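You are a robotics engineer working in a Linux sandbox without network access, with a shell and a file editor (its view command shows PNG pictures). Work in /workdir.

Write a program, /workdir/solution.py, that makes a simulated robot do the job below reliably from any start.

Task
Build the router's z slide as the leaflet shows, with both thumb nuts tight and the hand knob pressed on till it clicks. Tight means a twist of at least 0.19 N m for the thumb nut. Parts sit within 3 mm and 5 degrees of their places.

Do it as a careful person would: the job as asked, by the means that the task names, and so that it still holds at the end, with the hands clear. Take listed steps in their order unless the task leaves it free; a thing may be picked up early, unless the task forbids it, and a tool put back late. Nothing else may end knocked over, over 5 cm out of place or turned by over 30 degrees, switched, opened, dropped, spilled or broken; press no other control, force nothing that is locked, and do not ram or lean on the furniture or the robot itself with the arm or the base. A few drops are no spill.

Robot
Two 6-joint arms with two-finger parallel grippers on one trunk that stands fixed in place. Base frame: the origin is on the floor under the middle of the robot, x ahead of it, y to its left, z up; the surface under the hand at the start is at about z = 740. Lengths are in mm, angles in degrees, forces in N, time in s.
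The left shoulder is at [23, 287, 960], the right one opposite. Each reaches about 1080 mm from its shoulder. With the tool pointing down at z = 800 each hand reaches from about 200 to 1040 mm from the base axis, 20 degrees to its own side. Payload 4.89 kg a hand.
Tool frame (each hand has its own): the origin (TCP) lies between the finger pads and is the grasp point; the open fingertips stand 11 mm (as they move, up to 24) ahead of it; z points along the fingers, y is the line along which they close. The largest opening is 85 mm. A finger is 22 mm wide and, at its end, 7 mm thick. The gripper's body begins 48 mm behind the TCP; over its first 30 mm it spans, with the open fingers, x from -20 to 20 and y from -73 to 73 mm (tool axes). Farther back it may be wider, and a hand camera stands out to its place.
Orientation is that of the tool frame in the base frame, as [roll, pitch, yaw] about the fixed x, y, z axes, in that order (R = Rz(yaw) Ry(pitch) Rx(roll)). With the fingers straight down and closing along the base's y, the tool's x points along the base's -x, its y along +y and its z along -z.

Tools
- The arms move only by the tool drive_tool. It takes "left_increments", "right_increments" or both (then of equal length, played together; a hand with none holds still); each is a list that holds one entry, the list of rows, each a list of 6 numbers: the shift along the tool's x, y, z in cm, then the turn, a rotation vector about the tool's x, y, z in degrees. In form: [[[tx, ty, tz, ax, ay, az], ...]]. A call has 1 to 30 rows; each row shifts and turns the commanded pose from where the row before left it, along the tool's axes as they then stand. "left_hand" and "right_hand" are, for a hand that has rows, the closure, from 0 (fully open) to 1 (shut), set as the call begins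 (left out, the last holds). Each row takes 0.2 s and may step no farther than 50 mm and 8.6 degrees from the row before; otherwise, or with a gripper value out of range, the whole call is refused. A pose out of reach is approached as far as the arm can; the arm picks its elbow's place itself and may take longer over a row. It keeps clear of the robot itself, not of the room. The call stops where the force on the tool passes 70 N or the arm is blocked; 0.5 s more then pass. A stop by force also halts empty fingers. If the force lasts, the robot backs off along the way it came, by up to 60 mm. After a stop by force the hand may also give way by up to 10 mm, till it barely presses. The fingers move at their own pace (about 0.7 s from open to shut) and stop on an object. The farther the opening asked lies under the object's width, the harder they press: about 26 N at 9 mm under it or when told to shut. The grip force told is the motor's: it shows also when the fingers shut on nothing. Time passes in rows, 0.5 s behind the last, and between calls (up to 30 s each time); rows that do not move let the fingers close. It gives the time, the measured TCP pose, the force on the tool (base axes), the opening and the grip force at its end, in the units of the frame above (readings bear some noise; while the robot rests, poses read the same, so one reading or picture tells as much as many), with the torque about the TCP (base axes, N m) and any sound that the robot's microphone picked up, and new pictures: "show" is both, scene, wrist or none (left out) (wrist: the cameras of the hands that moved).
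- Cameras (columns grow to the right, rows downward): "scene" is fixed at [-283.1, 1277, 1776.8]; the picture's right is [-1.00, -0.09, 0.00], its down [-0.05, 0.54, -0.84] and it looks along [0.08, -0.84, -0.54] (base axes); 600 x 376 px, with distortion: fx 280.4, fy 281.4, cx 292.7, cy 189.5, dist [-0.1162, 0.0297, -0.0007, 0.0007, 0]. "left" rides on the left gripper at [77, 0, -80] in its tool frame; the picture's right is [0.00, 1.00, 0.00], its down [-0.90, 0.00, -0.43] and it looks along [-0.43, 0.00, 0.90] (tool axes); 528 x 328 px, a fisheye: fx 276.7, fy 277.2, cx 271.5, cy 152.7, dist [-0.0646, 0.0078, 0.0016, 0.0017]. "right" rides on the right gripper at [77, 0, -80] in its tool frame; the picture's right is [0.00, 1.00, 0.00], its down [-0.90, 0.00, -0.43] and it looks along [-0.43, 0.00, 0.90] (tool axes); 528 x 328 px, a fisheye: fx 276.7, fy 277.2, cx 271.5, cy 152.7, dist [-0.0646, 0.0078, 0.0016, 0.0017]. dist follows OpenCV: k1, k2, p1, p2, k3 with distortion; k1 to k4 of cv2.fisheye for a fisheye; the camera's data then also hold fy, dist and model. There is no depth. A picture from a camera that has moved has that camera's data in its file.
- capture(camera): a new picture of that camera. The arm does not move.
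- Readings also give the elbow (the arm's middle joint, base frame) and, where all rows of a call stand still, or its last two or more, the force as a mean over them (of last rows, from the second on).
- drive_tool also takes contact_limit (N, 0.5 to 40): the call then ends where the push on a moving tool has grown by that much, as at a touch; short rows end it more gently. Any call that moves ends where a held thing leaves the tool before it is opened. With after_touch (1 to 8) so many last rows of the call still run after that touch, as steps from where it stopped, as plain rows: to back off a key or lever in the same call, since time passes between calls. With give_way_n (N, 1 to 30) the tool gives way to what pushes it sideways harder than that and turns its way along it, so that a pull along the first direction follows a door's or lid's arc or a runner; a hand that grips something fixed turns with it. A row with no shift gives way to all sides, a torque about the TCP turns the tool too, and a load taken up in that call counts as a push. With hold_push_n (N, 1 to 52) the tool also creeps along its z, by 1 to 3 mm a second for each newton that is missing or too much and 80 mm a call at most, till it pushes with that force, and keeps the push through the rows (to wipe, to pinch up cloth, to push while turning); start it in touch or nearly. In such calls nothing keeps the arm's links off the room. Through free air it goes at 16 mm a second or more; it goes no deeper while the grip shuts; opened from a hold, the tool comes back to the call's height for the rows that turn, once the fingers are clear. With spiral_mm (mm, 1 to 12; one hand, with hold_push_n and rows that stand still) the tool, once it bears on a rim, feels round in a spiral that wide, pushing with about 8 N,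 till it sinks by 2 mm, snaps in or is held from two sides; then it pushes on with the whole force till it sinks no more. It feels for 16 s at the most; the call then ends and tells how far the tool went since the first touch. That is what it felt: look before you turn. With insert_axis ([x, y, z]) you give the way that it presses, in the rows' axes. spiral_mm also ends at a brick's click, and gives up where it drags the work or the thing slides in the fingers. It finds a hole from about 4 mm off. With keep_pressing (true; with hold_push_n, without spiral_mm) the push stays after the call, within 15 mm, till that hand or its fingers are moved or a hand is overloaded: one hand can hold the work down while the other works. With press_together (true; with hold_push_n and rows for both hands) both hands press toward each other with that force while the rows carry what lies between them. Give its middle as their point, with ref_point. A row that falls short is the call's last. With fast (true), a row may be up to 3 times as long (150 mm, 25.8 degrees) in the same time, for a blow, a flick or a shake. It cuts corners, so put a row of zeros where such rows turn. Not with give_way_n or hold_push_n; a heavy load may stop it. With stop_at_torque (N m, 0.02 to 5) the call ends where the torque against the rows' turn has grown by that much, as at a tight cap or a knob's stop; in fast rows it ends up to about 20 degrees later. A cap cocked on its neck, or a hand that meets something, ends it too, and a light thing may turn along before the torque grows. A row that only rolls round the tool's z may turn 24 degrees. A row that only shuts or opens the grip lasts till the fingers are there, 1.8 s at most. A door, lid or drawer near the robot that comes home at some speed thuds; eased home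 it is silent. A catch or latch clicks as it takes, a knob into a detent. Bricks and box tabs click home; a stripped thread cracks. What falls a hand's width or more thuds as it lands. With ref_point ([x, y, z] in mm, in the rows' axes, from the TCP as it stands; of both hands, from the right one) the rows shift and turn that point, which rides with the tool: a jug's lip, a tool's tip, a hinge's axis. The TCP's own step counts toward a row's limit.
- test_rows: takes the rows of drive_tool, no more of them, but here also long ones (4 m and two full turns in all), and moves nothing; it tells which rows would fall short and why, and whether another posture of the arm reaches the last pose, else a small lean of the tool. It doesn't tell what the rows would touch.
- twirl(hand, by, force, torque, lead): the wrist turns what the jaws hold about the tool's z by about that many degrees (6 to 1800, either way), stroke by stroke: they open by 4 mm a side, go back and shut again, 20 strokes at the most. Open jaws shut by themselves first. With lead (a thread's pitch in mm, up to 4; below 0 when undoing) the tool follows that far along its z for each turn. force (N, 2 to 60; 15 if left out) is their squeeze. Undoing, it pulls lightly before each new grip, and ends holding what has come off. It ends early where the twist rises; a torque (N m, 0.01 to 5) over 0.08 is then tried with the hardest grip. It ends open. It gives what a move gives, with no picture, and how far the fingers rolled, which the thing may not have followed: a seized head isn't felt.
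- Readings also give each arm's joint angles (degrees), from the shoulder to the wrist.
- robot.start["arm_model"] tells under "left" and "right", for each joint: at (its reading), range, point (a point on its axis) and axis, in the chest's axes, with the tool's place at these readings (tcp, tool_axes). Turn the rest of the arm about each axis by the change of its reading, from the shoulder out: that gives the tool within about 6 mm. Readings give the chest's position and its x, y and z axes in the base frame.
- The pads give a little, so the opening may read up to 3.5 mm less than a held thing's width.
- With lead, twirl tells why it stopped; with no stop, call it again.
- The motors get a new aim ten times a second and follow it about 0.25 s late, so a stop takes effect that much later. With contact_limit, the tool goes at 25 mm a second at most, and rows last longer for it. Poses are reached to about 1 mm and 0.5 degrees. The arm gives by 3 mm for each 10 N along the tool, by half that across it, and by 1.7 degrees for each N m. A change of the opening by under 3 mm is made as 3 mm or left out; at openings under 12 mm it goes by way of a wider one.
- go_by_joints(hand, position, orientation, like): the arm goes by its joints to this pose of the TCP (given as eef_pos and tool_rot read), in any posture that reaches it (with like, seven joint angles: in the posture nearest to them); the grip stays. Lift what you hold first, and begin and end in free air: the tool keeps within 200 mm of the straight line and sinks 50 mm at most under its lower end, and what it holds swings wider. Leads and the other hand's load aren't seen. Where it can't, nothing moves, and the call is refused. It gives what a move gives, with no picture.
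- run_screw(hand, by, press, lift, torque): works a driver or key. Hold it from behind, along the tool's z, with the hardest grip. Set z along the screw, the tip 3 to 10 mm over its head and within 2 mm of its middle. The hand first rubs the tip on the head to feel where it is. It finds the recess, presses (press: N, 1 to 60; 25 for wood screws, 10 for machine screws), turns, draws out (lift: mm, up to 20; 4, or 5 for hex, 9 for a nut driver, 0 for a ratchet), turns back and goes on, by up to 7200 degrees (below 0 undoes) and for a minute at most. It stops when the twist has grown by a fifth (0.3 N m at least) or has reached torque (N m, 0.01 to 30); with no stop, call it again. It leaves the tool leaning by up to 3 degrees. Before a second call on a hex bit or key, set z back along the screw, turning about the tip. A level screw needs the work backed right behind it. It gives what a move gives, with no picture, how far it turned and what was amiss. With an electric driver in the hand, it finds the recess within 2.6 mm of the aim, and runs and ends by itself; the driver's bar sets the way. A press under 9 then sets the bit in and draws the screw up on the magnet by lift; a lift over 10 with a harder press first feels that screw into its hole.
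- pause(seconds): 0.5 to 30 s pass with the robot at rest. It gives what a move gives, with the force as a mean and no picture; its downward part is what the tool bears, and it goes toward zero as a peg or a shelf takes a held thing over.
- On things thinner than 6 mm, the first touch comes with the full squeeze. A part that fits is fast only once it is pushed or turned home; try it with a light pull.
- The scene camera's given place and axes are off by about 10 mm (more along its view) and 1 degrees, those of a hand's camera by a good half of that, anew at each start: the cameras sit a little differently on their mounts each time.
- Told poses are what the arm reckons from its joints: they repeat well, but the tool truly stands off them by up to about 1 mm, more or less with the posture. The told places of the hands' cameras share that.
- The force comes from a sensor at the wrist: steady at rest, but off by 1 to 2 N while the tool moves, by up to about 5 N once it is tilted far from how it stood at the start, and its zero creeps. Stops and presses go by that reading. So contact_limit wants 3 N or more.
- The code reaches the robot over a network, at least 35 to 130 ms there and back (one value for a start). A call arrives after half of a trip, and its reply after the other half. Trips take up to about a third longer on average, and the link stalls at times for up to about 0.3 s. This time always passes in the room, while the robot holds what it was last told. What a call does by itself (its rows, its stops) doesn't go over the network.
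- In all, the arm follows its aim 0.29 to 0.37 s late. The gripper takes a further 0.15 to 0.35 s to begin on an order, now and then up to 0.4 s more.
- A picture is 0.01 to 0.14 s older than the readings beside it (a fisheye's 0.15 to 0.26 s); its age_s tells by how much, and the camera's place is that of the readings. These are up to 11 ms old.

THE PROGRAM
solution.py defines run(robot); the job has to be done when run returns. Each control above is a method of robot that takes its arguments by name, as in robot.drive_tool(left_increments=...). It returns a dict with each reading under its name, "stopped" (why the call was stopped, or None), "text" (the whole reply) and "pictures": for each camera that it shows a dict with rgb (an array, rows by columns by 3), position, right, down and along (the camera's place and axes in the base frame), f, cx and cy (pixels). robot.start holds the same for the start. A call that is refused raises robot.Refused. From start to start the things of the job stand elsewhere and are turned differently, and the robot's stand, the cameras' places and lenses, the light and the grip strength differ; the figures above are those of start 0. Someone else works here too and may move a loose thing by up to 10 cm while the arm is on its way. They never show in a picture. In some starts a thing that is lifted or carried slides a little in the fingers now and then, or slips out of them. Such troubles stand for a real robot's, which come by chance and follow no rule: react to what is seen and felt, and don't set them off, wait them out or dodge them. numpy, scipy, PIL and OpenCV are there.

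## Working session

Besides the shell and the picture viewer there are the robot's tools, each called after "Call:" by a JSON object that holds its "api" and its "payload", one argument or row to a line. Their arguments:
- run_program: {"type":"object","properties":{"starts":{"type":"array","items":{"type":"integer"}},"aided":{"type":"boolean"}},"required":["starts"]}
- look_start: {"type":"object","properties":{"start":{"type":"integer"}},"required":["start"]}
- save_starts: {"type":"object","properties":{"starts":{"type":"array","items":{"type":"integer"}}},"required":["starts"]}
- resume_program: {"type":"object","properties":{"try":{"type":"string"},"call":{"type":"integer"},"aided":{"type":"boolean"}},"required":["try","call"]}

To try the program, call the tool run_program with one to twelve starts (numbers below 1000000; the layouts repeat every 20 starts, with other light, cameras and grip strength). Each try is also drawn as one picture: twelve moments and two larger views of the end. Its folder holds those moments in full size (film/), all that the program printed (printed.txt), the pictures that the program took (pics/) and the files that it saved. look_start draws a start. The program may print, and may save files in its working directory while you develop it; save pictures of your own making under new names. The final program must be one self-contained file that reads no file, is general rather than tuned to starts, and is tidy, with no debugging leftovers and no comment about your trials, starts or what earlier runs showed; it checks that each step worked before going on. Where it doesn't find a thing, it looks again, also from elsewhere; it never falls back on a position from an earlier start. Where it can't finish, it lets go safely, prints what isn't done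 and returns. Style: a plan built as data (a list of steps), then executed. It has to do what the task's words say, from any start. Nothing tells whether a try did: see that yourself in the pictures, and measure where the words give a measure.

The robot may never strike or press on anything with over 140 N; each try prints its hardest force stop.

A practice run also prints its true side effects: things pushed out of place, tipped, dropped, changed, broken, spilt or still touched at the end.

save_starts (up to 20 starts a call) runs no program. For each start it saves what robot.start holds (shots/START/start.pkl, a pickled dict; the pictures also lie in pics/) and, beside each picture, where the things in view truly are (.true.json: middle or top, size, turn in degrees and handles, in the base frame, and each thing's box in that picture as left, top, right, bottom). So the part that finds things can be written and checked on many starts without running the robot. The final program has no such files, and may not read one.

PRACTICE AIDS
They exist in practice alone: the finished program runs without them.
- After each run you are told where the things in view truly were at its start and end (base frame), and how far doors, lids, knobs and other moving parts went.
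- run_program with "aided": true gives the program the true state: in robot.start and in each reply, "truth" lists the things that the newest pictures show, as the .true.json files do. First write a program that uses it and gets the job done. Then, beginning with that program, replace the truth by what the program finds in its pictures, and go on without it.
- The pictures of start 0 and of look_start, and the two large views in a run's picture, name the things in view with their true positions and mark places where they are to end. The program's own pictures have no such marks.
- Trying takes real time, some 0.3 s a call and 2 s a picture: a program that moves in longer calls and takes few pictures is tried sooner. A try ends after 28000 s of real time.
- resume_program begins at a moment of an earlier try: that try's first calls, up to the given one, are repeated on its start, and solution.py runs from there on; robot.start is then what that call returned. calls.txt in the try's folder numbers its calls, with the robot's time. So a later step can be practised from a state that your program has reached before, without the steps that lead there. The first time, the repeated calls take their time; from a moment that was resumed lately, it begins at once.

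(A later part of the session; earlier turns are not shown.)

View /workdir/v/a.png

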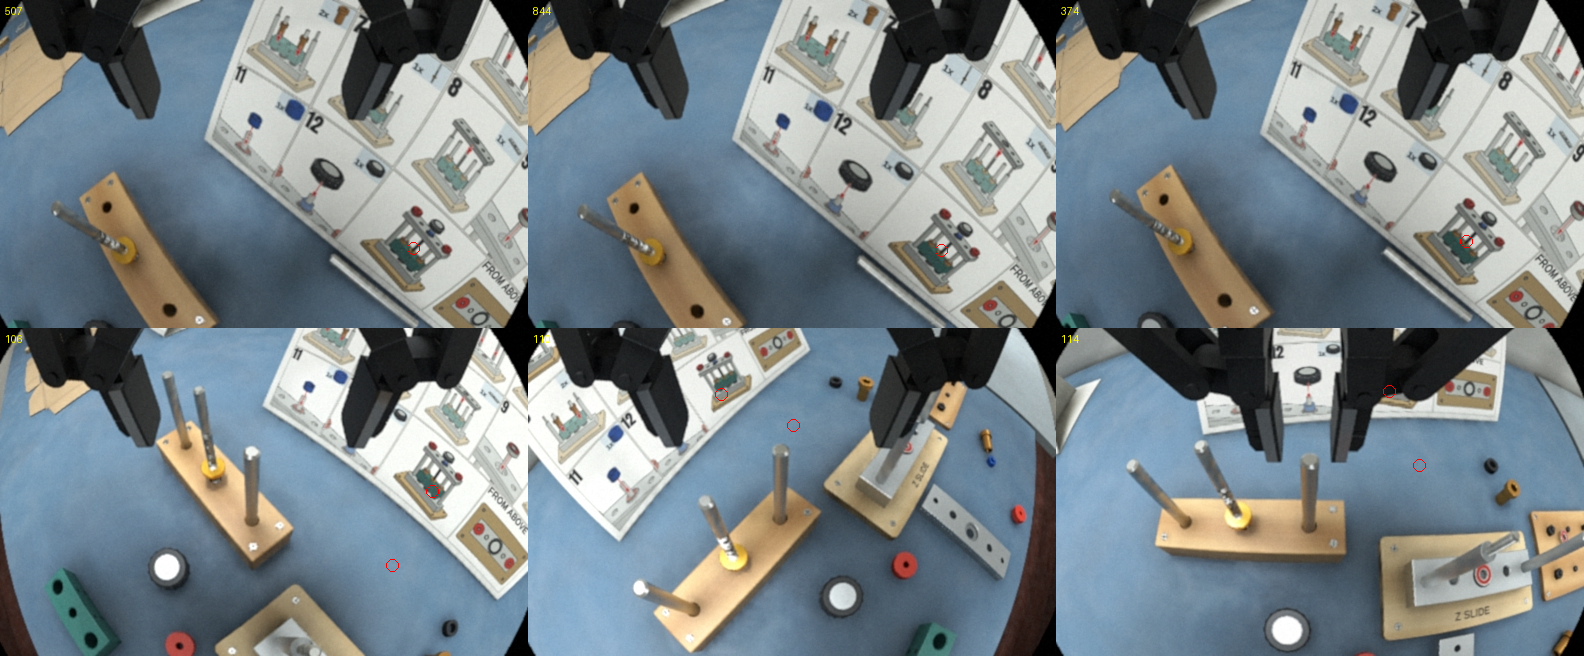

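```bash
cd /workdir; cat src/d_job.py
```

```text
# ---------------------------------------------------------------- choosing how to move a part

# aside: how far off the middle of the pads the part is taken.
# width: of the part between the pads.      gap: opening of the jaws on the way to it.
Grasp = namedtuple("Grasp", "pose aside width gap cost")
# final: whether the place is the part's own, or only a stop on the way.
Move = namedtuple("Move", "arm grasp place final cost")
YAWS = np.arange(-172.5, 173, 7.5)


def lean_of(part, yaw):
    """The pitch by which the part's axis leans, as a hand at this yaw sees it."""
    axis = part.rot[:, 2] @ about_z(yaw)
    return np.degrees(np.arctan2(-axis[0], axis[2]))


def across_faces(part, yaw=0):
    """Whether jaws at this yaw close along the part's axis."""
    return abs(part.rot[:, 2] @ about_z(yaw)[:, 1]) > 0.7


def yaws_for(part):
    """The yaws at which the pads lie flat on the part."""
    if not spin_of(part):
        return YAWS
    if part.is_round:
        lines = heading(part.rot[:, 2]) + np.array([0, 90] if 65 < part.tilt < 115 and not part.is_long else [0])
    else:
        lines = [heading(part.rot[:, 1 if abs(part.rot[2, 1]) < 0.7 else 2]) + 90]
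    return [line % 180 - back for line in lines for back in (0, 180)]


def grasp_pose(part, yaw, pitch, aside=0):
    """The pose in which a hand with this yaw and pitch takes the part."""
    grip, axes, ahead = GRIPS[part.kind], tool_axes(yaw, pitch), about_z(yaw)[:, 0]
    if part.tilt < 40:
        tips = part.at([0, 0, part.half_height - grip.depth]) + aside * ahead
        tips[2] += 11 * abs(np.sin(np.radians(pitch - lean_of(part, yaw))))
    else:
        middle, beyond = part.pos + aside * (ahead if part.is_round else part.rot[:, 0]), 3
        if part.kind == "bush" and part.tilt >= 140:
            middle = middle - 6 * part.rot[:, 2]
        if part.is_round and part.tilt < 140 and not across_faces(part, yaw):
            middle, beyond = part.at([0, 0, part.half_height - grip.station - aside]), 6
        lowest = part.points[:, 2].min() + 1.2 + 11 * abs(np.sin(np.radians(pitch)))
        tips = middle + axes[:, 2] * min(beyond, (middle[2] - lowest) / -axes[2, 2])
    return np.r_[tips - tip_ahead(grip.width) * axes[:, 2], yaw, pitch]


def held_in(part, pose):
    """The part in the tool frame, once the jaws have shut on it at the pose."""
    held = part.seen_from(pose[:3], tool_axes(*pose[3:]))
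    held.pos[1] = 0
    if not across_faces(held):
        square_up = np.cross(held.rot[:, 2], [0, 1, 0]) * -held.rot[1, 2]
        held.rot = Rotation.from_rotvec(square_up).as_matrix() @ held.rot
    return held


def pinch(held):
    """The width of a held part between the pads, and the length over which they bear on it."""
    width = GRIPS[held.kind].width
    if held.points[:, 2].min() < -44:
        return width, 0
    if across_faces(held) or not held.is_round:
        return 2 * held.half_height if across_faces(held) else width, 10
    for solid in sorted(SHAPES[held.kind], key=lambda solid: -solid.radius):
        axis = held.at(np.arange(solid.low + 0.1, solid.high, 0.2)[:, None] * [0, 0, 1])
        chords = np.array([0, -0.8, 0.8])[:, None, None] * solid.radius * np.cross(held.rot[:, 2], [0, 1, 0])
        x, _, z = (axis + chords).T
        covered = (np.abs(x) < 10) & (z < tip_ahead(width))
        if covered.any():
            return 2 * solid.radius, 0.2 * covered[:, 0].sum()
    return width, 0


def grasps(part, room):
    """All ways to take the part."""
    pitches = (0, 8, -8, 16, -16, 24, -24) if part.tilt < 8 else range(-60, 37, 4)
    asides = {aside: 0.8 * abs(aside) for aside in (0, 4, -4, 7, -7)}
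    if part.is_long and part.tilt > 40:
        asides = {aside: 0.15 * abs(aside) for aside in (0, *OTHER_STATIONS[part.kind])}
    for yaw, pitch, aside in product(yaws_for(part), pitches, asides):
        pose = grasp_pose(part, yaw, pitch, aside)
        width, bite = pinch(held_in(part, pose))
        if bite >= 3:
            clear, gap = max((room.clearance(pose, hand_cloud(gap)), gap) for gap in (width + 12, width + 6))
            if clear:
                yield Grasp(pose, aside, width, gap, 12 / clear + 40 / bite + asides[aside] + abs(yaw) / 120 + (gap < width + 12))


def shoves(part, room):
    """All ways to push the part with the shut fingertips, as (cost, first pose, last pose)."""
    core, hand = 0.6 * (part.points - part.pos) @ TOOL_DOWN, hand_cloud(0)
    middle, lowest, highest = np.r_[part.pos, 0, 0], part.points[:, 2].min(), part.points[:, 2].max()
    for course in heading(part.rot[:, 2 if part.is_round else 0]) + np.arange(0, 360, 22.5):
        ahead, across = np.c_[about_z(course)[:, :2].T, np.zeros((2, 2))]
        behind = middle + ahead * ((part.points - part.pos) @ ahead[:3]).min()
        for length in range(10, 160, 10):
            if room.floor(middle + length * ahead, core, 1) > middle[2] + 2:
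                break
            if length < 30 or room.floor(middle + length * ahead, core, 14) > middle[2] + 2:
                continue
            for turn, pitch, aside in product((90, -90, 0, 180), (0, 16, -16, 24, -24, 32, -32), (0, 3, -3, 6, -6, 9, -9, 12, -12)):
                yaw = (course + turn + 180) % 360 - 180
                start = np.r_[(behind - 16 * ahead + aside * across)[:2], lowest + 2, yaw, pitch]
                start[:3] -= tip_ahead(0) * tool_axes(yaw, pitch)[:, 2]
                if room.floor(start, hand) > start[2] + 15:
                    continue
                start[2] = max(start[2], *(room.floor(start + way * ahead, hand) for way in range(0, length + 11, 5)))
                tips = start[:3] + hand @ tool_axes(yaw, pitch).T
                off_middle = np.abs((tips[tips[:, 2] < 0.8 * highest + 0.2 * lowest] - part.pos) @ across[:3]).min(initial=99)
                if off_middle < 5:
                    yield length / 10 + abs(aside) + off_middle + abs(pitch) / 5 + abs(yaw) / 60, start, start + (length + 8) * ahead
            break


def gap_between(thing, other):
    return np.linalg.norm(thing.points[::3, None] - other.points[::3], axis=2).min()


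def pose_to_put(held, middle, yaw, pitch):
    return np.r_[middle - tool_axes(yaw, pitch) @ held.pos, yaw, pitch]


def approach_of(step):
    """How far over its seat the part's lower end is level with what it meets first."""
    return step.mouth + max(solid.high for solid in SHAPES[step.part]) - step.seat


def hover_of(step):
    """How far over its seat the part is held while it is looked at."""
    return approach_of(step) + (25 if step.part in SHAFTS else 14)


def hover_over(pick, kind):
    return raised(pick, min(GRIPS[kind].depth, 12) + 30)


class Chooser:
    """Finds the best arm, grasp and way of putting for a part."""

    def __init__(self, arms, part, step, others, failed=()):
        self.arms, self.part, self.step, self.others, self.failed = arms, part, step, others, failed
        self.room = Room(self.others)
        self.cloud = hand_cloud(GRIPS[part.kind].width + 7)
        self.grasps = list(grasps(part, self.room))
        self.spot = None

    def best(self):
        """Straight to its place if that can be done, else turned upright on the table, else only shifted."""
        part, ways = self.part, []
        if self.step and part.tilt < (135 if part.kind in SHAFTS else 40):
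            ways.append((self.put_in_place, self.upright, self.others))
        if part.kind not in SHAFTS:
            ways.append((self.put_on_table, self.upright, self.others))
        if part.tilt > 40:
            ways.append((self.put_on_table, lambda yaw: [0], [*self.others, part]))
        for put, turns, shunned in ways:
            self.spot = self.free_spot(shunned)
            moves = sorted(self.moves(put, turns), key=lambda move: move.cost)
            for move in moves[:5] + moves[5::len(moves) // 12 + 1]:
                if self.has_ways(move):
                    return move
        return None

    def moves(self, put, turns):
        part, places = self.part, {}
        for arm, grasp in product(self.arms, self.grasps):
            pick = grasp.pose
            if not (arm.reaches(pick) and arm.reaches(hover_over(pick, part.kind))):
                continue
            failures = sum(np.abs(pick - pose).max() < 20 for pose in self.failed)
            if failures > 1:
                continue
            cost = grasp.cost + abs(part.pos[1] - 250 * arm.sign) / 400 + 4 * failures
            for pitch in pick[4] + np.array(turns(pick[3])):
                key = arm.side, pick[4], grasp.aside, round(pitch), spin_of(part) and round(pick[3])
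                if key not in places and -62 < pitch < 38:
                    places[key] = list(put(arm, held_in(part, pick), pitch))
                for place, more in places.get(key, []):
                    yield Move(arm, grasp, place, put == self.put_in_place,
                               cost + more + abs(pitch) / 6 + abs(place[3] - pick[3]) / 150)

    def has_ways(self, move):
        """Whether the hand can get to the part, on with it, and away again."""
        arm, pick, held = move.arm, move.grasp.pose, held_in(self.part, move.grasp.pose)
        placed = held.carried_by(move.place[:3], tool_axes(*move.place[3:]))
        if Room([*self.others, placed]).route(arm, raised(move.place, 30), arm.home, self.cloud) is None:
            return False
        if Room([*self.others, self.part]).route(arm, arm.pose, hover_over(pick, held.kind), hand_cloud(85)) is None:
            return False
        over = raised(move.place, hover_of(self.step) if move.final else 20)
        return self.room.route(arm, pick, over, np.vstack([self.cloud, held.points])) is not None

    def upright(self, yaw):
        """The changes of pitch that stand the part up, or else turn it so that the next move can."""
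        if across_faces(self.part, yaw):
            return [] if self.part.is_round else [90, -90]
        lean = lean_of(self.part, yaw)
        return [-lean] if abs(lean) < 135 else [90, -90]

    def put_in_place(self, arm, held, pitch):
        """A short part is seen best in the jaws where the two hands' cameras can face each other."""
        step = self.step
        if step.then == "tighten" and (abs(pitch) > 3 or abs(held.pos[0]) > 2):
            return
        for yaw in YAWS if held.is_round else heading(arm.base.rot[:, 0]) + np.array([-90, 90]):
            pose = pose_to_put(held, seated(step, arm.base).pos, yaw, pitch)
            short = max(self.room.floor(pose, self.cloud) - pose[2], 0)
            if short <= step.slack + 0.5 and arm.reaches(raised(pose, max(hover_of(step) + 10, TABLE + 195 - pose[2]))):
                yield pose, (short / 8 + 12 / max(self.room.clearance(raised(pose, short), self.cloud), 1)
                             + 4 * (yaw * arm.sign > -65 and not held.is_long))

    def put_on_table(self, arm, held, pitch):
        """A part that is put down lying is best taken again with its top towards the robot."""
        for yaw in YAWS[1::2] if held.is_round else (-90, 0, 90):
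            turned = held.carried_by(0, tool_axes(yaw, pitch))
            pose = pose_to_put(held, np.r_[self.spot, TABLE + turned.pos[2] - turned.points[:, 2].min()], yaw, pitch)
            short = max(self.room.floor(pose, np.vstack([self.cloud, held.points])) - pose[2], 0)
            if short < 9 and arm.reaches(pose) and arm.reaches(raised(pose, 50)):
                yield pose, (short / 2 + 12 / max(self.room.clearance(raised(pose, short), self.cloud), 1)
                             + abs(yaw) / 120 + 30 * (turned.rot[0, 2] + np.sin(np.radians(turned.tilt))))

    def free_spot(self, shunned):
        """The most open place on the table before the base that both arms reach, away from where picks have failed."""
        base = self.arms[0].base
        taken = np.vstack([thing.points[:, :2] for thing in shunned] + [pick[:2] for pick in self.failed])

        def worth(spot):
            poses = np.r_[spot, TABLE + 120, 0, 0], np.r_[spot - [25, 0], TABLE + 30, 0, 36]
            openness = min(np.linalg.norm(taken - spot, axis=1).min(), 110)
            return (sum(arm.reaches(pose) for arm, pose in product(self.arms, poses)),
                    openness - 0.05 * np.linalg.norm(spot - base.pos[:2] + [150, 0]))

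        return max((np.array([base.pos[0] - back, y]) for back in range(100, 201, 10) for y in range(-200, 261, 10)), key=worth)


# ---------------------------------------------------------------- doing the job

class Job:
    def __init__(self, robot):
        self.robot = robot
        self.bench = Bench(robot)
        self.eyes = Eyes(self.bench)
        self.failed_picks = []
        self.grasp = None

    # -- taking a part

    def move_for(self, part, step=None, without=None):
        others = [thing for thing in self.bench.things(but=part) if thing is not without]
        return Chooser(self.bench.arms, part, step, others, self.failed_picks).best()

    def choose(self, step):
        """Finds a part for the step, and the move that brings it on; or a loose part that is in its way."""
        for round_ in range(4):
            barred = []
            for part in self.eyes.each(step.part, self.turn_of):
                move = self.move_for(part, step)
                if move:
                    return part, move
                barred.append(part)
            for part in barred:
                beside = [other for other in self.bench.loose_parts if other is not part and gap_between(part, other) < 60]
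                barring = [other for other in beside if self.move_for(part, step, without=other)]
                if not barring and self.shove(part):
                    break
                for other in filter(None, map(self.eyes.check_on, barring or beside)):
                    move = self.move_for(other)
                    if move:
                        return other, move
            self.eyes.survey(extra=[step.part] * (len(barred) if round_ else 0))
        raise Mishap(f"no {step.part} was found that a hand can take")

    def shove(self, part):
        """Pushes a part that no hand can take to where it has more room. Returns False if there is no way to."""
        room = Room(self.bench.things(but=part))
        for _, start, end in sorted(shoves(part, room), key=lambda shove: shove[0]):
            for arm in sorted(self.bench.arms, key=lambda arm: abs(start[1] - 250 * arm.sign)):
                if all(arm.reaches(raised(pose, by)) for pose in (start, end) for by in (0, 40)):
                    if self.bench.way(arm, raised(start, 40), 0) is not None:
                        self.bench.travel(arm, raised(start, 40), 0)
                        if arm.feel_down(start[2], step=4):
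                            arm.move(end, step=5, free=False, contact_limit=8)
                        arm.rise(40)
                        return True
        return False

    def make_room(self):
        """Moves those parts to an open place that would be hard to get at once the slide has grown."""
        base = self.bench.fixtures["base"]
        for step in {step.part: step for step in PLAN[3:] if step.part not in SHAFTS}.values():
            done = PLAN[:PLAN.index(step)]
            for part in self.bench.loose_parts:
                if part.kind == step.part and np.linalg.norm(part.pos - base.pos) < 170:
                    left = [thing for thing in self.bench.things(but=part) if thing.kind not in {other.part for other in done}]
                    later = Chooser(self.bench.arms, part, step, left + [seated(other, base) for other in done]).best()
                    if not (later and later.final):
                        self.shift(part)

    def shift(self, lead):
        try:
            part = self.eyes.check_on(lead)
            move = part and self.move_for(part)
            if move:
                self.make(move, part)
        except Mishap as mishap:
            print(f"Making room: {mishap}")
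            self.free_hands()
            self.eyes.survey()

    def turn_of(self, part):
        """Parts near the base go first, before it grows tall; parts that were hard to take go last."""
        failures = sum(np.linalg.norm((pick[:3] - part.pos)[:2]) < 30 for pick in self.failed_picks)
        return failures, np.linalg.norm(part.pos - self.bench.fixtures["base"].pos)

    def make(self, move, part, step=None):
        """The move's grasp counts as failed until the part is let go where it should be."""
        self.failed_picks.append(move.grasp.pose)
        self.take(part, move)
        if move.final:
            self.put_in(move.arm, step, *move.place[3:])
        else:
            self.set_down(move.arm, move.place)
        self.failed_picks.pop()

    def take(self, part, move):
        arm, grasp = move.arm, move.grasp
        self.bench.travel(arm, hover_over(grasp.pose, part.kind), grasp.gap)
        self.eyes.confirm(arm, part)
        yaw, pitch = grasp.pose[3:]
        yaw += min(((other - yaw + 90) % 180 - 90 for other in yaws_for(part)), key=abs)
        pick = grasp_pose(part, yaw, pitch, grasp.aside)
        self.grasp = grasp._replace(pose=pick)
        arm.move(raised(hover_over(pick, part.kind), -8))
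        if not arm.feel_down(pick[2], limit=7, step=4) and arm.pose[2] > pick[2] + 1.5:
            raise Mishap(f"the fingers met something on the way down to the {part.kind}")
        held = held_in(part, np.r_[arm.pose[:2], arm.pos[2], pick[3:]])
        arm.set_opening(grasp.width - SQUEEZE.get(part.kind, grasp.width))
        if arm.read("grasp_force") < 2:
            arm.drive(STILL)
        arm.held = held
        self.bench.parts.remove(part)
        self.check_hold(arm)

    def holds(self, arm):
        kind, width = arm.held.kind, self.grasp.width
        if kind in SQUEEZE and arm.read("grasp_force") > 2:
            return 0.6 * width < arm.opening < width + 1.5
        return (width - SQUEEZE[kind] + 0.8 if kind in SQUEEZE else 0.86 * width) < arm.opening < width + 1.5

    def check_hold(self, arm):
        if not self.holds(arm):
            raise Mishap(f"the jaws do not hold the {arm.held.kind}")

    def let_go(self, arm):
        """Opens the jaws a little. Returns the part as it was held."""
        part, arm.held = arm.held.carried_by(arm.pos, arm.rot), None
        arm.set_opening(max(self.grasp.width, arm.opening) + 7)
        return part

    def set_down(self, arm, place):
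        self.bench.travel(arm, raised(place, 20))
        self.check_hold(arm)
        floor = Room(self.bench.things()).floor(place, hand_cloud(arm.opening))
        arm.feel_down(max(place[2] - 6, floor), limit=4)
        self.bench.parts.append(self.let_go(arm))
        arm.rise(30)

    # -- fitting a part

    def bring(self, step):
        """Brings a part to the step's place, if need be with stops on the table. Returns the arm that is there."""
        for _ in range(5):
            part, move = self.choose(step)
            self.make(move, part, step)
            if move.final:
                return move.arm
        raise Mishap(f"the {step.part} could not be brought into a good place to take it")

    def put_in(self, arm, step, yaw, pitch):
        """Sets the held part on its place. Where it does not go in, the hand lifts it and looks again."""
        seat, approach = seated(step, arm.base).pos, approach_of(step)
        for _ in range(2):
            expected = pose_to_put(arm.held, seat, yaw, pitch)
            self.bench.travel(arm, raised(expected, hover_of(step)))
            self.check_hold(arm)
            self.eyes.check_held(arm)
            self.check_hold(arm)
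            if step.then != "tighten" and arm.held.half_height > 10:
                pitch -= lean_of(arm.held.carried_by(0, tool_axes(yaw, pitch)), yaw)
            goal = pose_to_put(arm.held, seat, yaw, pitch)
            arm.move(raised(goal, approach + 5))
            floor = Room(self.bench.things()).floor(goal, hand_cloud(GRIPS[step.part].width + 7))
            enough = min(goal[2], expected[2] + 5) + step.slack + 1
            if self.work_in(arm, max(goal[2] - 20, floor), enough) or arm.pose[2] < goal[2] + min(approach - 8, 0.8 * approach):
                self.let_go(arm)
                return
            arm.rise(14)
        raise Mishap(f"the {step.part} does not go in")

    @staticmethod
    def work_in(arm, lowest, enough):
        """Sinks towards the height lowest, and feels about where the part catches above enough."""
        for _ in range(3):
            if arm.feel_down(lowest) or arm.pose[2] < enough:
                return True
            arm.drive(STILL, hold_push_n=10, spiral_mm=5, insert_axis=(-arm.aim_rot[2]).tolist())
            arm.take_measured_pose()
            if arm.pose[2] < max(enough, lowest):
                return True
        return False

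    def reach_for(self, step, part):
        """Brings an open hand to a part that is in its place already. Returns its arm."""
        room, gap, over = Room(self.bench.things()), GRIPS[part.kind].width + 7, approach_of(step) + 25
        poses = [(arm, grasp_pose(part, yaw, 0)) for arm in self.bench.arms for yaw in (YAWS if part.is_round else (-90, 90))]
        poses = [(arm, pose) for arm, pose in poses if arm.reaches(raised(pose, over))]
        if not poses:
            raise Mishap(f"no hand reaches the {step.part}")
        arm, pose = max(poses, key=lambda entry: room.clearance(raised(entry[1], step.slack + 1), hand_cloud(gap)))
        self.bench.parts.append(part)
        try:
            self.bench.travel(arm, raised(pose, over), gap)
        finally:
            self.bench.parts.remove(part)
        arm.feel_down(max(pose[2], room.floor(pose, hand_cloud(gap))), step=4)
        return arm

    def press(self, arm, part, force):
        """Presses on the part with the fingertips. Returns how far it stands proud."""
        shaft = GRIPS[part.kind].shaft
        opening = shaft + 4 if shaft else 0
        yaw, pitch = arm.pose[3:]
        tips = part.at([0, 0, part.half_height + 11 * abs(np.sin(np.radians(pitch)))])
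        touch = np.r_[tips - tip_ahead(opening) * tool_axes(yaw, pitch)[:, 2], yaw, pitch]
        arm.rise(max(GRIPS[part.kind].depth + 5, touch[2] + 10 - arm.pose[2]))
        arm.move(np.r_[touch[:2], arm.pose[2:]], opening=opening)
        arm.set_opening(opening)
        arm.feel_down(touch[2] - 2.5 - 0.4 * force, limit=force, step=1)
        proud = arm.pos[2] - touch[2]
        arm.rise(10)
        return proud

    def tamp(self, arm, part):
        for force, tolerance in ((6, 2), (14, 3)):
            proud = self.press(arm, part, force)
            if abs(proud) < tolerance:
                return
        raise Mishap(f"the {part.kind} is felt {proud:.0f} mm over its seat")

    def click(self, arm, part):
        arm.link.heard = ""
        for force in (30, 40):
            proud = self.press(arm, part, force)
            if "snap" in arm.link.heard or "click" in arm.link.heard:
                return
        raise Mishap(f"the {part.kind} does not click, {proud:.0f} mm over its seat")

    def tighten(self, arm, part):
        yaw = arm.pose[3]
        for _ in range(6):
            text = arm.link.call("twirl", hand=arm.side, by=1800, lead=1.0, torque=0.3)["text"]
            arm.take_measured_pose()
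            if "torque asked" in text or "nothing" in text:
                break
        arm.rise(20)
        arm.move(np.r_[arm.pose[:3], yaw, 0])
        if "torque asked" not in text:
            raise Mishap(f"the {part.kind} does not get tight")
        part.pos[2] -= NUT_RUN
        self.tamp(arm, part)

    # -- the steps

    def do(self, step):
        """Does one step. After a mishap it looks at how things stand, and goes on from there."""
        misfits, last_survey = 0, self.eyes.surveys + 12
        for attempt in range(10):
            arm = None
            try:
                if attempt:
                    arm = self.resume(step, take_off=misfits in (2, 4, 6))
                arm = arm or self.bring(step)
                self.bench.parts.append(self.finish(arm, step))
                return
            except Mishap as mishap:
                print(f"{step.name}: {mishap}")
                misfits += arm is not None
                self.free_hands()
                if self.eyes.surveys > last_survey:
                    break
        raise Mishap("too many tries")

    def finish(self, arm, step):
        """Does what follows once the part is set on, and checks that it is in its place. Returns the part."""
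        part, is_felt = seated(step, arm.base), step.then != "let slide"
        if is_felt:
            if abs(arm.pose[4]) > 10:
                arm = self.reach_for(step, part)
            {"tamp": self.tamp, "tighten": self.tighten, "click": self.click}[step.then](arm, part)
        seen = self.eyes.over_seat(step)
        if seen is None or abs(seen.pos[2] - part.pos[2]) > (5 if is_felt else 3):
            raise Mishap(f"the {step.part} is not seen in its place")
        part.fitted = True
        return part

    def resume(self, step, take_off):
        """Returns an arm at the step's part if that is to stay in its place; else it takes stock of the loose parts."""
        self.bench.unsure = [heap_on(self.bench.fixtures["base"])]
        try:
            part = self.eyes.over_seat(step)
            if part is None:
                return self.eyes.survey()
        finally:
            self.bench.unsure = []
        proud = part.pos[2] - TABLE - step.seat
        if proud < 2.5 and not take_off or proud < -2 and step.then == "tighten":
            return self.reach_for(step, part)
        self.bench.parts = [other for other in self.bench.parts if other.fitted or other.kind != part.kind] + [part]
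        return None

    def free_hands(self):
        """Puts what is still held back where it came from, and takes the hands away."""
        for arm in self.bench.arms:
            if arm.held and self.holds(arm):
                try:
                    self.set_down(arm, self.grasp.pose)
                except Mishap as mishap:
                    print(f"Putting back: {mishap}")
            if arm.held:
                self.let_go(arm)
            try:
                self.bench.park(arm)
            except Mishap as mishap:
                print(f"The {arm.side} hand is not clear: {mishap}.")

    def run(self):
        todo = list(PLAN)
        try:
            self.eyes.get_bearings(self.robot.start["pictures"])
            self.make_room()
            while todo:
                self.do(todo[0])
                todo.pop(0)
        except Exception as trouble:
            print(f"Stopped: {trouble}. Not done: {', '.join(step.name for step in todo)}.")
        self.free_hands()
        if not todo:
            print("The z slide is built.")


def run(robot):
    Job(robot).run()
```

```bash
cd /workdir; cat src/a_data.py; cat res.sh; cat dev/off.py | head -80; cat dev/t_ch.py
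```

```text
"""Builds the router's z slide as its leaflet shows.

Lengths are in mm and angles in degrees. A pose of a hand is the array
(x, y, z, yaw, pitch): the line along which the jaws close is always level, and
the pitch is a turn about that line.
"""
from collections import Counter, namedtuple
from dataclasses import dataclass
from functools import lru_cache
from itertools import islice, product

import cv2
import numpy as np
from scipy import ndimage
from scipy.spatial.transform import Rotation

# ---------------------------------------------------------------- the plan

TABLE = 740.0

# part: what is fitted.       y: its place along the base.
# seat: height of its middle over the table when it is set on.
# mouth: height of the hole, rod or stud that it meets first.
# slack: how far over its seat it may be let go.      then: what follows.
Step = namedtuple("Step", "name part y seat mouth slack then")
PLAN = [
    Step("lower bearing", "bearing", 0, 32.5, 34, 4.5, "tamp"),
    Step("first guide rod", "rod", -34, 77, 34, 6, "tamp"),
    Step("second guide rod", "rod", 34, 77, 34, 6, "tamp"),
    Step("first buffer", "buffer", -34, 39, 138, 70, "let slide"),
    Step("second buffer", "buffer", 34, 39, 138, 70, "let slide"),
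    Step("carriage", "carriage", 0, 58, 138, 8, "let slide"),
    Step("first bush", "bush", -34, 63, 138, 15, "tamp"),
    Step("second bush", "bush", 34, 63, 138, 15, "tamp"),
    Step("lead screw", "screw", 0, 97, 72, 3, "tamp"),
    Step("top bridge", "bridge", 0, 133, 165, 3, "tamp"),
    Step("upper bearing", "bearing", 0, 138.5, 165, 4.5, "tamp"),
    Step("first thumb nut", "nut", -62, 153, 152, 3, "tighten"),
    Step("second thumb nut", "nut", 62, 153, 152, 3, "tighten"),
    Step("spacer", "spacer", 0, 147, 165, 6, "tamp"),
    Step("hand knob", "knob", 0, 163, 165, 4, "click"),
]

# ---------------------------------------------------------------- the things

# An upright prism in a thing's own frame: a rectangle with rounded corners.
Solid = namedtuple("Solid", "x y half_x half_y radius low high")


def disc(diameter, low, high, x=0, y=0):
    return Solid(x, y, 0, 0, diameter / 2, low, high)


def block(size_x, size_y, low, high, x=0, y=0):
    return Solid(x, y, size_x / 2, size_y / 2, 0, low, high)


# A part's frame lies in its middle, a fixture's on the table under its middle.
# "hand" is the space that one hand leaves to the other, "heap" that in which a part may have caught on the slide.
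SHAPES = {
    "bearing": [disc(22, -3.5, 3.5)],
    "rod": [disc(10, -58.5, 58.5), disc(6.5, -61, 61)],
    "buffer": [disc(20, -5, 5)],
    "carriage": [block(96, 36, -14, 14)],
    "bush": [disc(15.5, -17.5, 9.5), disc(22, 9.5, 17.5)],
    "screw": [disc(8, -68, 68), disc(10.2, -37, -25), disc(22, -25, -21.5)],
    "bridge": [block(148, 40, -7, 7)],
    "heap": [block(70, 170, 0, 185)],
    "pocket": [disc(23, 6.9, 7)],
    "nut": [disc(13.6, -7.5, -2.5), disc(26, -2.5, 7.5)],
    "spacer": [disc(16, -5, 5)],
    "knob": [disc(19, -10, -4), disc(38, -4, 10)],
    "base": [block(96, 190, 0, 12), block(40, 148, 12, 34)]
    + [disc(12, 34, 126, y=y) for y in (-62, 62)]
    + [disc(6, 126, 152, y=y) for y in (-62, 62)],
    "rack": [block(48, 170, 0, 34)],
    "board": [block(120, 176, 0, 8)]
    + [disc(diameter, 8, high, x, y) for x in (-35, 35)
       for diameter, high, y in ((15, 16, 55), (8, 20, 55), (9, 14, 0), (8, 26, -55))],
    "finger": [block(22, 7, -37, 0, y=3.5), block(16, 13, -45, -6, y=6.5)],
    "hand": [block(60, 160, -400, -15), disc(125, -400, -81), block(60, 60, -400, -80, x=80)],
    "leaflet": [block(193 - 0.7 * z, 420, z, z + 12, x=96 + 0.2 * z) for z in range(0, 265, 12)],
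}

# width: across the jaws.      depth: of the fingertips under its top as it stands.
# station: how far from its top it is taken as it lies.
# shaft: what stands out of it once it is fitted.
Grip = namedtuple("Grip", "width depth station shaft")
GRIPS = {
    "bearing": Grip(22, 5.2, 3, 8),
    "rod": Grip(10, 30, 35, 0),
    "buffer": Grip(20, 7.5, 4, 10),
    "carriage": Grip(36, 12, 14, 0),
    "bush": Grip(22, 8, 4, 10),
    "screw": Grip(8, 34, 40, 0),
    "bridge": Grip(40, 11, 7, 8),
    "nut": Grip(26, 10.5, 5, 6),
    "spacer": Grip(16, 7, 4, 8),
    "knob": Grip(38, 13, 7, 0),
}
# How far from its station a long part may also be taken as it lies.
OTHER_STATIONS = {"rod": (-15, 15, 30, 52, 67), "screw": (-15, 15, 30, 82), "carriage": (-20, 20), "bridge": (-40, -20, 20, 40)}
# By how much the jaws squeeze a soft part. On the others they are told to shut.
SQUEEZE = {"buffer": 3.5}
NUT_RUN = 6.0

# The long steel parts, with the height of their middle as they stand in the rack.
SHAFTS = {"rod": 69, "screw": 76}

TOOL_DOWN = np.diag([-1.0, 1.0, -1.0])
CAMERA_AT = np.array([77.0, 0.0, -80.0])


class Mishap(Exception):
    """Something did not go as planned; the step is tried again."""


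def about_z(angle):
    c, s = np.cos(np.radians(angle)), np.sin(np.radians(angle))
    return np.array([[c, -s, 0], [s, c, 0], [0, 0, 1]])


def tool_axes(yaw, pitch):
    c, s = np.cos(np.radians(pitch)), np.sin(np.radians(pitch))
    return about_z(yaw) @ np.array([[c, 0, -s], [0, 1, 0], [s, 0, c]]) @ TOOL_DOWN


def heading(vector):
    return np.degrees(np.arctan2(vector[1], vector[0]))


def raised(pose, by):
    return pose + [0, 0, by, 0, 0]


def grown(solid, sideways, endways):
    sizes = [size and size + sideways for size in (solid.half_x, solid.half_y, solid.radius)]
    return Solid(solid.x, solid.y, *sizes, solid.low - endways, solid.high + endways)


def outline(solid, count=24):
    """Points round a solid: at its lower and upper edge and, if it is tall, between them."""
    if solid.radius:
        angles = np.arange(count) * 2 * np.pi / count
        ring = solid.radius * np.c_[np.cos(angles), np.sin(angles)]
    else:
        side = np.linspace(-1, 1, 8, endpoint=False)
        ones = np.ones(8)
        square = np.c_[np.r_[side, ones, -side, -ones], np.r_[-ones, side, ones, -side]]
        ring = square * [solid.half_x, solid.half_y]
    ring = ring + [solid.x, solid.y]
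    levels = np.linspace(solid.low, solid.high, 2 if solid.high - solid.low < 100 else 7)
    return np.vstack([np.c_[ring, np.full(len(ring), z)] for z in levels])


def depth_in(solid, points):
    """How deep the points lie in the solid; below 0 where they lie outside it."""
    within = [solid.half_x, solid.half_y] - np.abs(points[..., :2] - [solid.x, solid.y])
    within = solid.radius - np.hypot(within[..., 0], within[..., 1]) if solid.radius else within.min(-1)
    return np.minimum(within, np.minimum(points[..., 2] - solid.low, solid.high - points[..., 2]))


OUTLINES = {kind: [outline(solid) for solid in solids] for kind, solids in SHAPES.items()}


@dataclass(eq=False)
class Thing:
    kind: str
    pos: np.ndarray
    rot: np.ndarray
    fitted: bool = False

    def at(self, local):
        return self.pos + np.asarray(local, float) @ self.rot.T

    @property
    def hulls(self):
        return [self.at(points) for points in OUTLINES[self.kind]]

    @property
    def points(self):
        return np.vstack(self.hulls)

    @property
    def half_height(self):
        return max(solid.high for solid in SHAPES[self.kind])

    @property
    def is_round(self):
        return SHAPES[self.kind][0].radius > 0

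    @property
    def is_long(self):
        return np.ptp(self.points, axis=0).max() > 60

    @property
    def tilt(self):
        return np.degrees(np.arccos(np.clip(self.rot[2, 2], -1, 1)))

    @property
    def is_standing_shaft(self):
        return self.kind in SHAFTS and self.tilt < 20

    def seen_from(self, pos, rot):
        """The same thing, told in the frame at pos with the axes rot."""
        return Thing(self.kind, (self.pos - pos) @ rot, rot.T @ self.rot)

    def carried_by(self, pos, rot):
        """The reverse of seen_from."""
        return Thing(self.kind, pos + rot @ self.pos, rot @ self.rot)


def heap_on(base):
    return Thing("heap", base.pos, base.rot)


def seated(step, base, above=0.0):
    """The step's part in its place on the base."""
    return Thing(step.part, base.at([0, step.y, step.seat + above]), base.rot @ about_z(90))

#!/bin/bash
cd /workdir; python3 dev/mkres.py $1 $2 ${3:-1} && ./build.sh log /tmp/res.py
import sys,time; sys.path.insert(0,'/workdir/dev')
from ds import *
src=''.join(open(f'/workdir/src/{n}.py').read() for n in ('a_data','b_arm','c_1view','c_2find'))
exec(compile(src,'src','exec'))
np.set_printoptions(suppress=True, precision=2, linewidth=200)
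NAMES = {'ball bearing': 'bearing', 'guide rod': 'rod', 'rubber buffer': 'buffer', 'carriage': 'carriage', 'flanged bush': 'bush', 'lead screw': 'screw', 'top bridge': 'bridge', 'thumb nut': 'nut', 'spacer': 'spacer', 'hand knob': 'knob'}
def mkview(d,mount=None,side=None):
    class R: start=d['read'] if 'read' in d else d
    a=Arm(Link(R),side or d['side'])
    if mount is not None: a.mount=mount
    v=View(d['pic'] if 'pic' in d else d['pictures'][side],a); v.d=d; return v
PAL=np.zeros((256,3),np.uint8)
for b,c in ((1,(150,110,80)),(2,(120,180,220)),(4,(0,140,255)),(8,(0,0,255)),(16,(0,200,0)),(32,(255,0,0)),(64,(30,30,30)),(128,(230,230,230))): PAL[b]=c
def draw(v,things,sc=2,others=()):
    im=cv2.resize(v.rgb.astype(np.uint8)[...,::-1],None,fx=sc,fy=sc,interpolation=cv2.INTER_CUBIC)
    for t in things:
        P,_=visible_edges(t,v,others)
        for u in v.project(t.at(P)): cv2.circle(im,tuple(np.round(((u+.5)*sc-.5)*16).astype(int)),14,(255,0,255),-1,cv2.LINE_AA,4)
    return im
def mont(ims,cols,name='a'):
    while len(ims)%cols: ims.append(ims[0]*0)
    cv2.imwrite(f'/workdir/v/{name}.png',np.vstack([np.hstack(ims[i:i+cols]) for i in range(0,len(ims),cols)]))
RUNS=['013_start2']+[f'014_start{s}' for s in (0,3,4,5,6,7,8,9)]
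def survey_views(run):
    M=pickle.load(open('/workdir/dev/mounts.pkl','rb'))
    D=[load(f) for f in files(run)[:14]]; D=[d for d in D if d['by'][1]=='get_bearings']
    V=[mkview(d,M[run,d['side']][0]) for d in D]
    base=Thing('base',(M[run,'left'][1]+M[run,'right'][1])/2,M[run,'left'][2])
    T={(t['name'],tuple(t['centre'])):t for d in D for t in d['truth']}
    return V,base,list(T.values()),D[0]['state']['base'][0]
def fixtures_of(V,base):
    known=[base]
    for k in ('board','rack','leaflet'):
        m=Map(V,known,base.pos[:2],(320,420),3)
        sc,t=m.best([resting(k,y) for y in (range(-90,90,4) if k!='leaflet' else range(-40,41,3))],square(base.pos,[280,300]))
        if k!='leaflet': t,q=fit_edges(t,V,[5,5,.01,.01,.01,4],known,reaches=(6,4,3,2))
        known.append(t)
    return known
def nearest(T,t):
    L=[x for x in T if NAMES.get(x['name'])==t.kind]
    if not L: return None,np.full(3,999.)
    x=min(L,key=lambda x:np.linalg.norm(x['centre']-t.pos)); return x,t.pos-x['centre']
def pairs(run):
    M=pickle.load(open('/workdir/dev/mounts.pkl','rb')); D=[load(f) for f in files(run)]
    for a,b in zip(D,D[1:]):
        if a['by'][0]=='find' and b['by'][0]=='take':
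            yield [mkview(d,M[run,d['side']][0]) for d in (a,b)],a,b
def things_of(d): return [Thing(*t) for t in d['state']['things']]
def lv(run,n):
    d=load(f'/workdir/runs/{run}/p{n}.pkl'); return mkview(d,d['state']['mount'])
def held_pics(runs):
    for run in runs:
        for f in files(run):
            d=pickle.load(open(f,'rb'))
            if 'check_held' in d['by']: yield run,lv(run,int(re.findall(r'p(\d+)\.pkl',f)[0]))
def held_sets(runs):
    """(run, n, own view, beside views, held, others, truth)"""
    for run in runs:
        prev=None
        for f in files(run):
            d=pickle.load(open(f,'rb')); n=int(re.findall(r'p(\d+)\.pkl',f)[0])
            if 'check_held' not in d['by']: prev=None; continue
            v=lv(run,n)
            if 'look_at' in d['by']: prev=v; continue
            A=d['state']['arms']; beside=[]
            if prev:
                prev.eye=prev.eye+A[d['side']]['base']-A[prev.d['side']]['base']; beside=[prev]
            yield run,n,v,beside,Thing(*d['state']['held']),v.arm.fingers+things_of(d),(d['truth'] or [])+((prev and prev.d['truth']) or [])
            prev=None
# helpers: a Job from a logged picture's state
exec(open('/workdir/dev/t_v.py').read()); exec(compile(open('/workdir/src/d_job.py').read(),'d_job','exec'))
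def job_at(run,n):
    d=load(f'/workdir/runs/{run}/p{n}.pkl')
    class R: start=d['read']
    j=Job(R); T=things_of(d); b=j.bench
    b.fixtures={t.kind:t for t in T if t.kind in (*FIXTURES,'leaflet')}; b.parts=[t for t in T if t.kind not in b.fixtures]
    for a in b.arms:
        a.base=Thing('base',d['state']['arms'][a.side]['base'],b.fixtures['base'].rot); a.pose=a.home.copy()
        a.skyline=Relief([*b.fixtures.values(),heap_on(a.base)]+[in_rack('screw',b.fixtures['rack'],y) for y in RACK_HOLES],45)
    return j,d
def show(m): return m and f"{m.arm.side} pick {m.grasp.pose.round()} a {m.grasp.aside} w {m.grasp.width} place {m.place.round()} final {m.final} cost {m.cost:.0f}"
```

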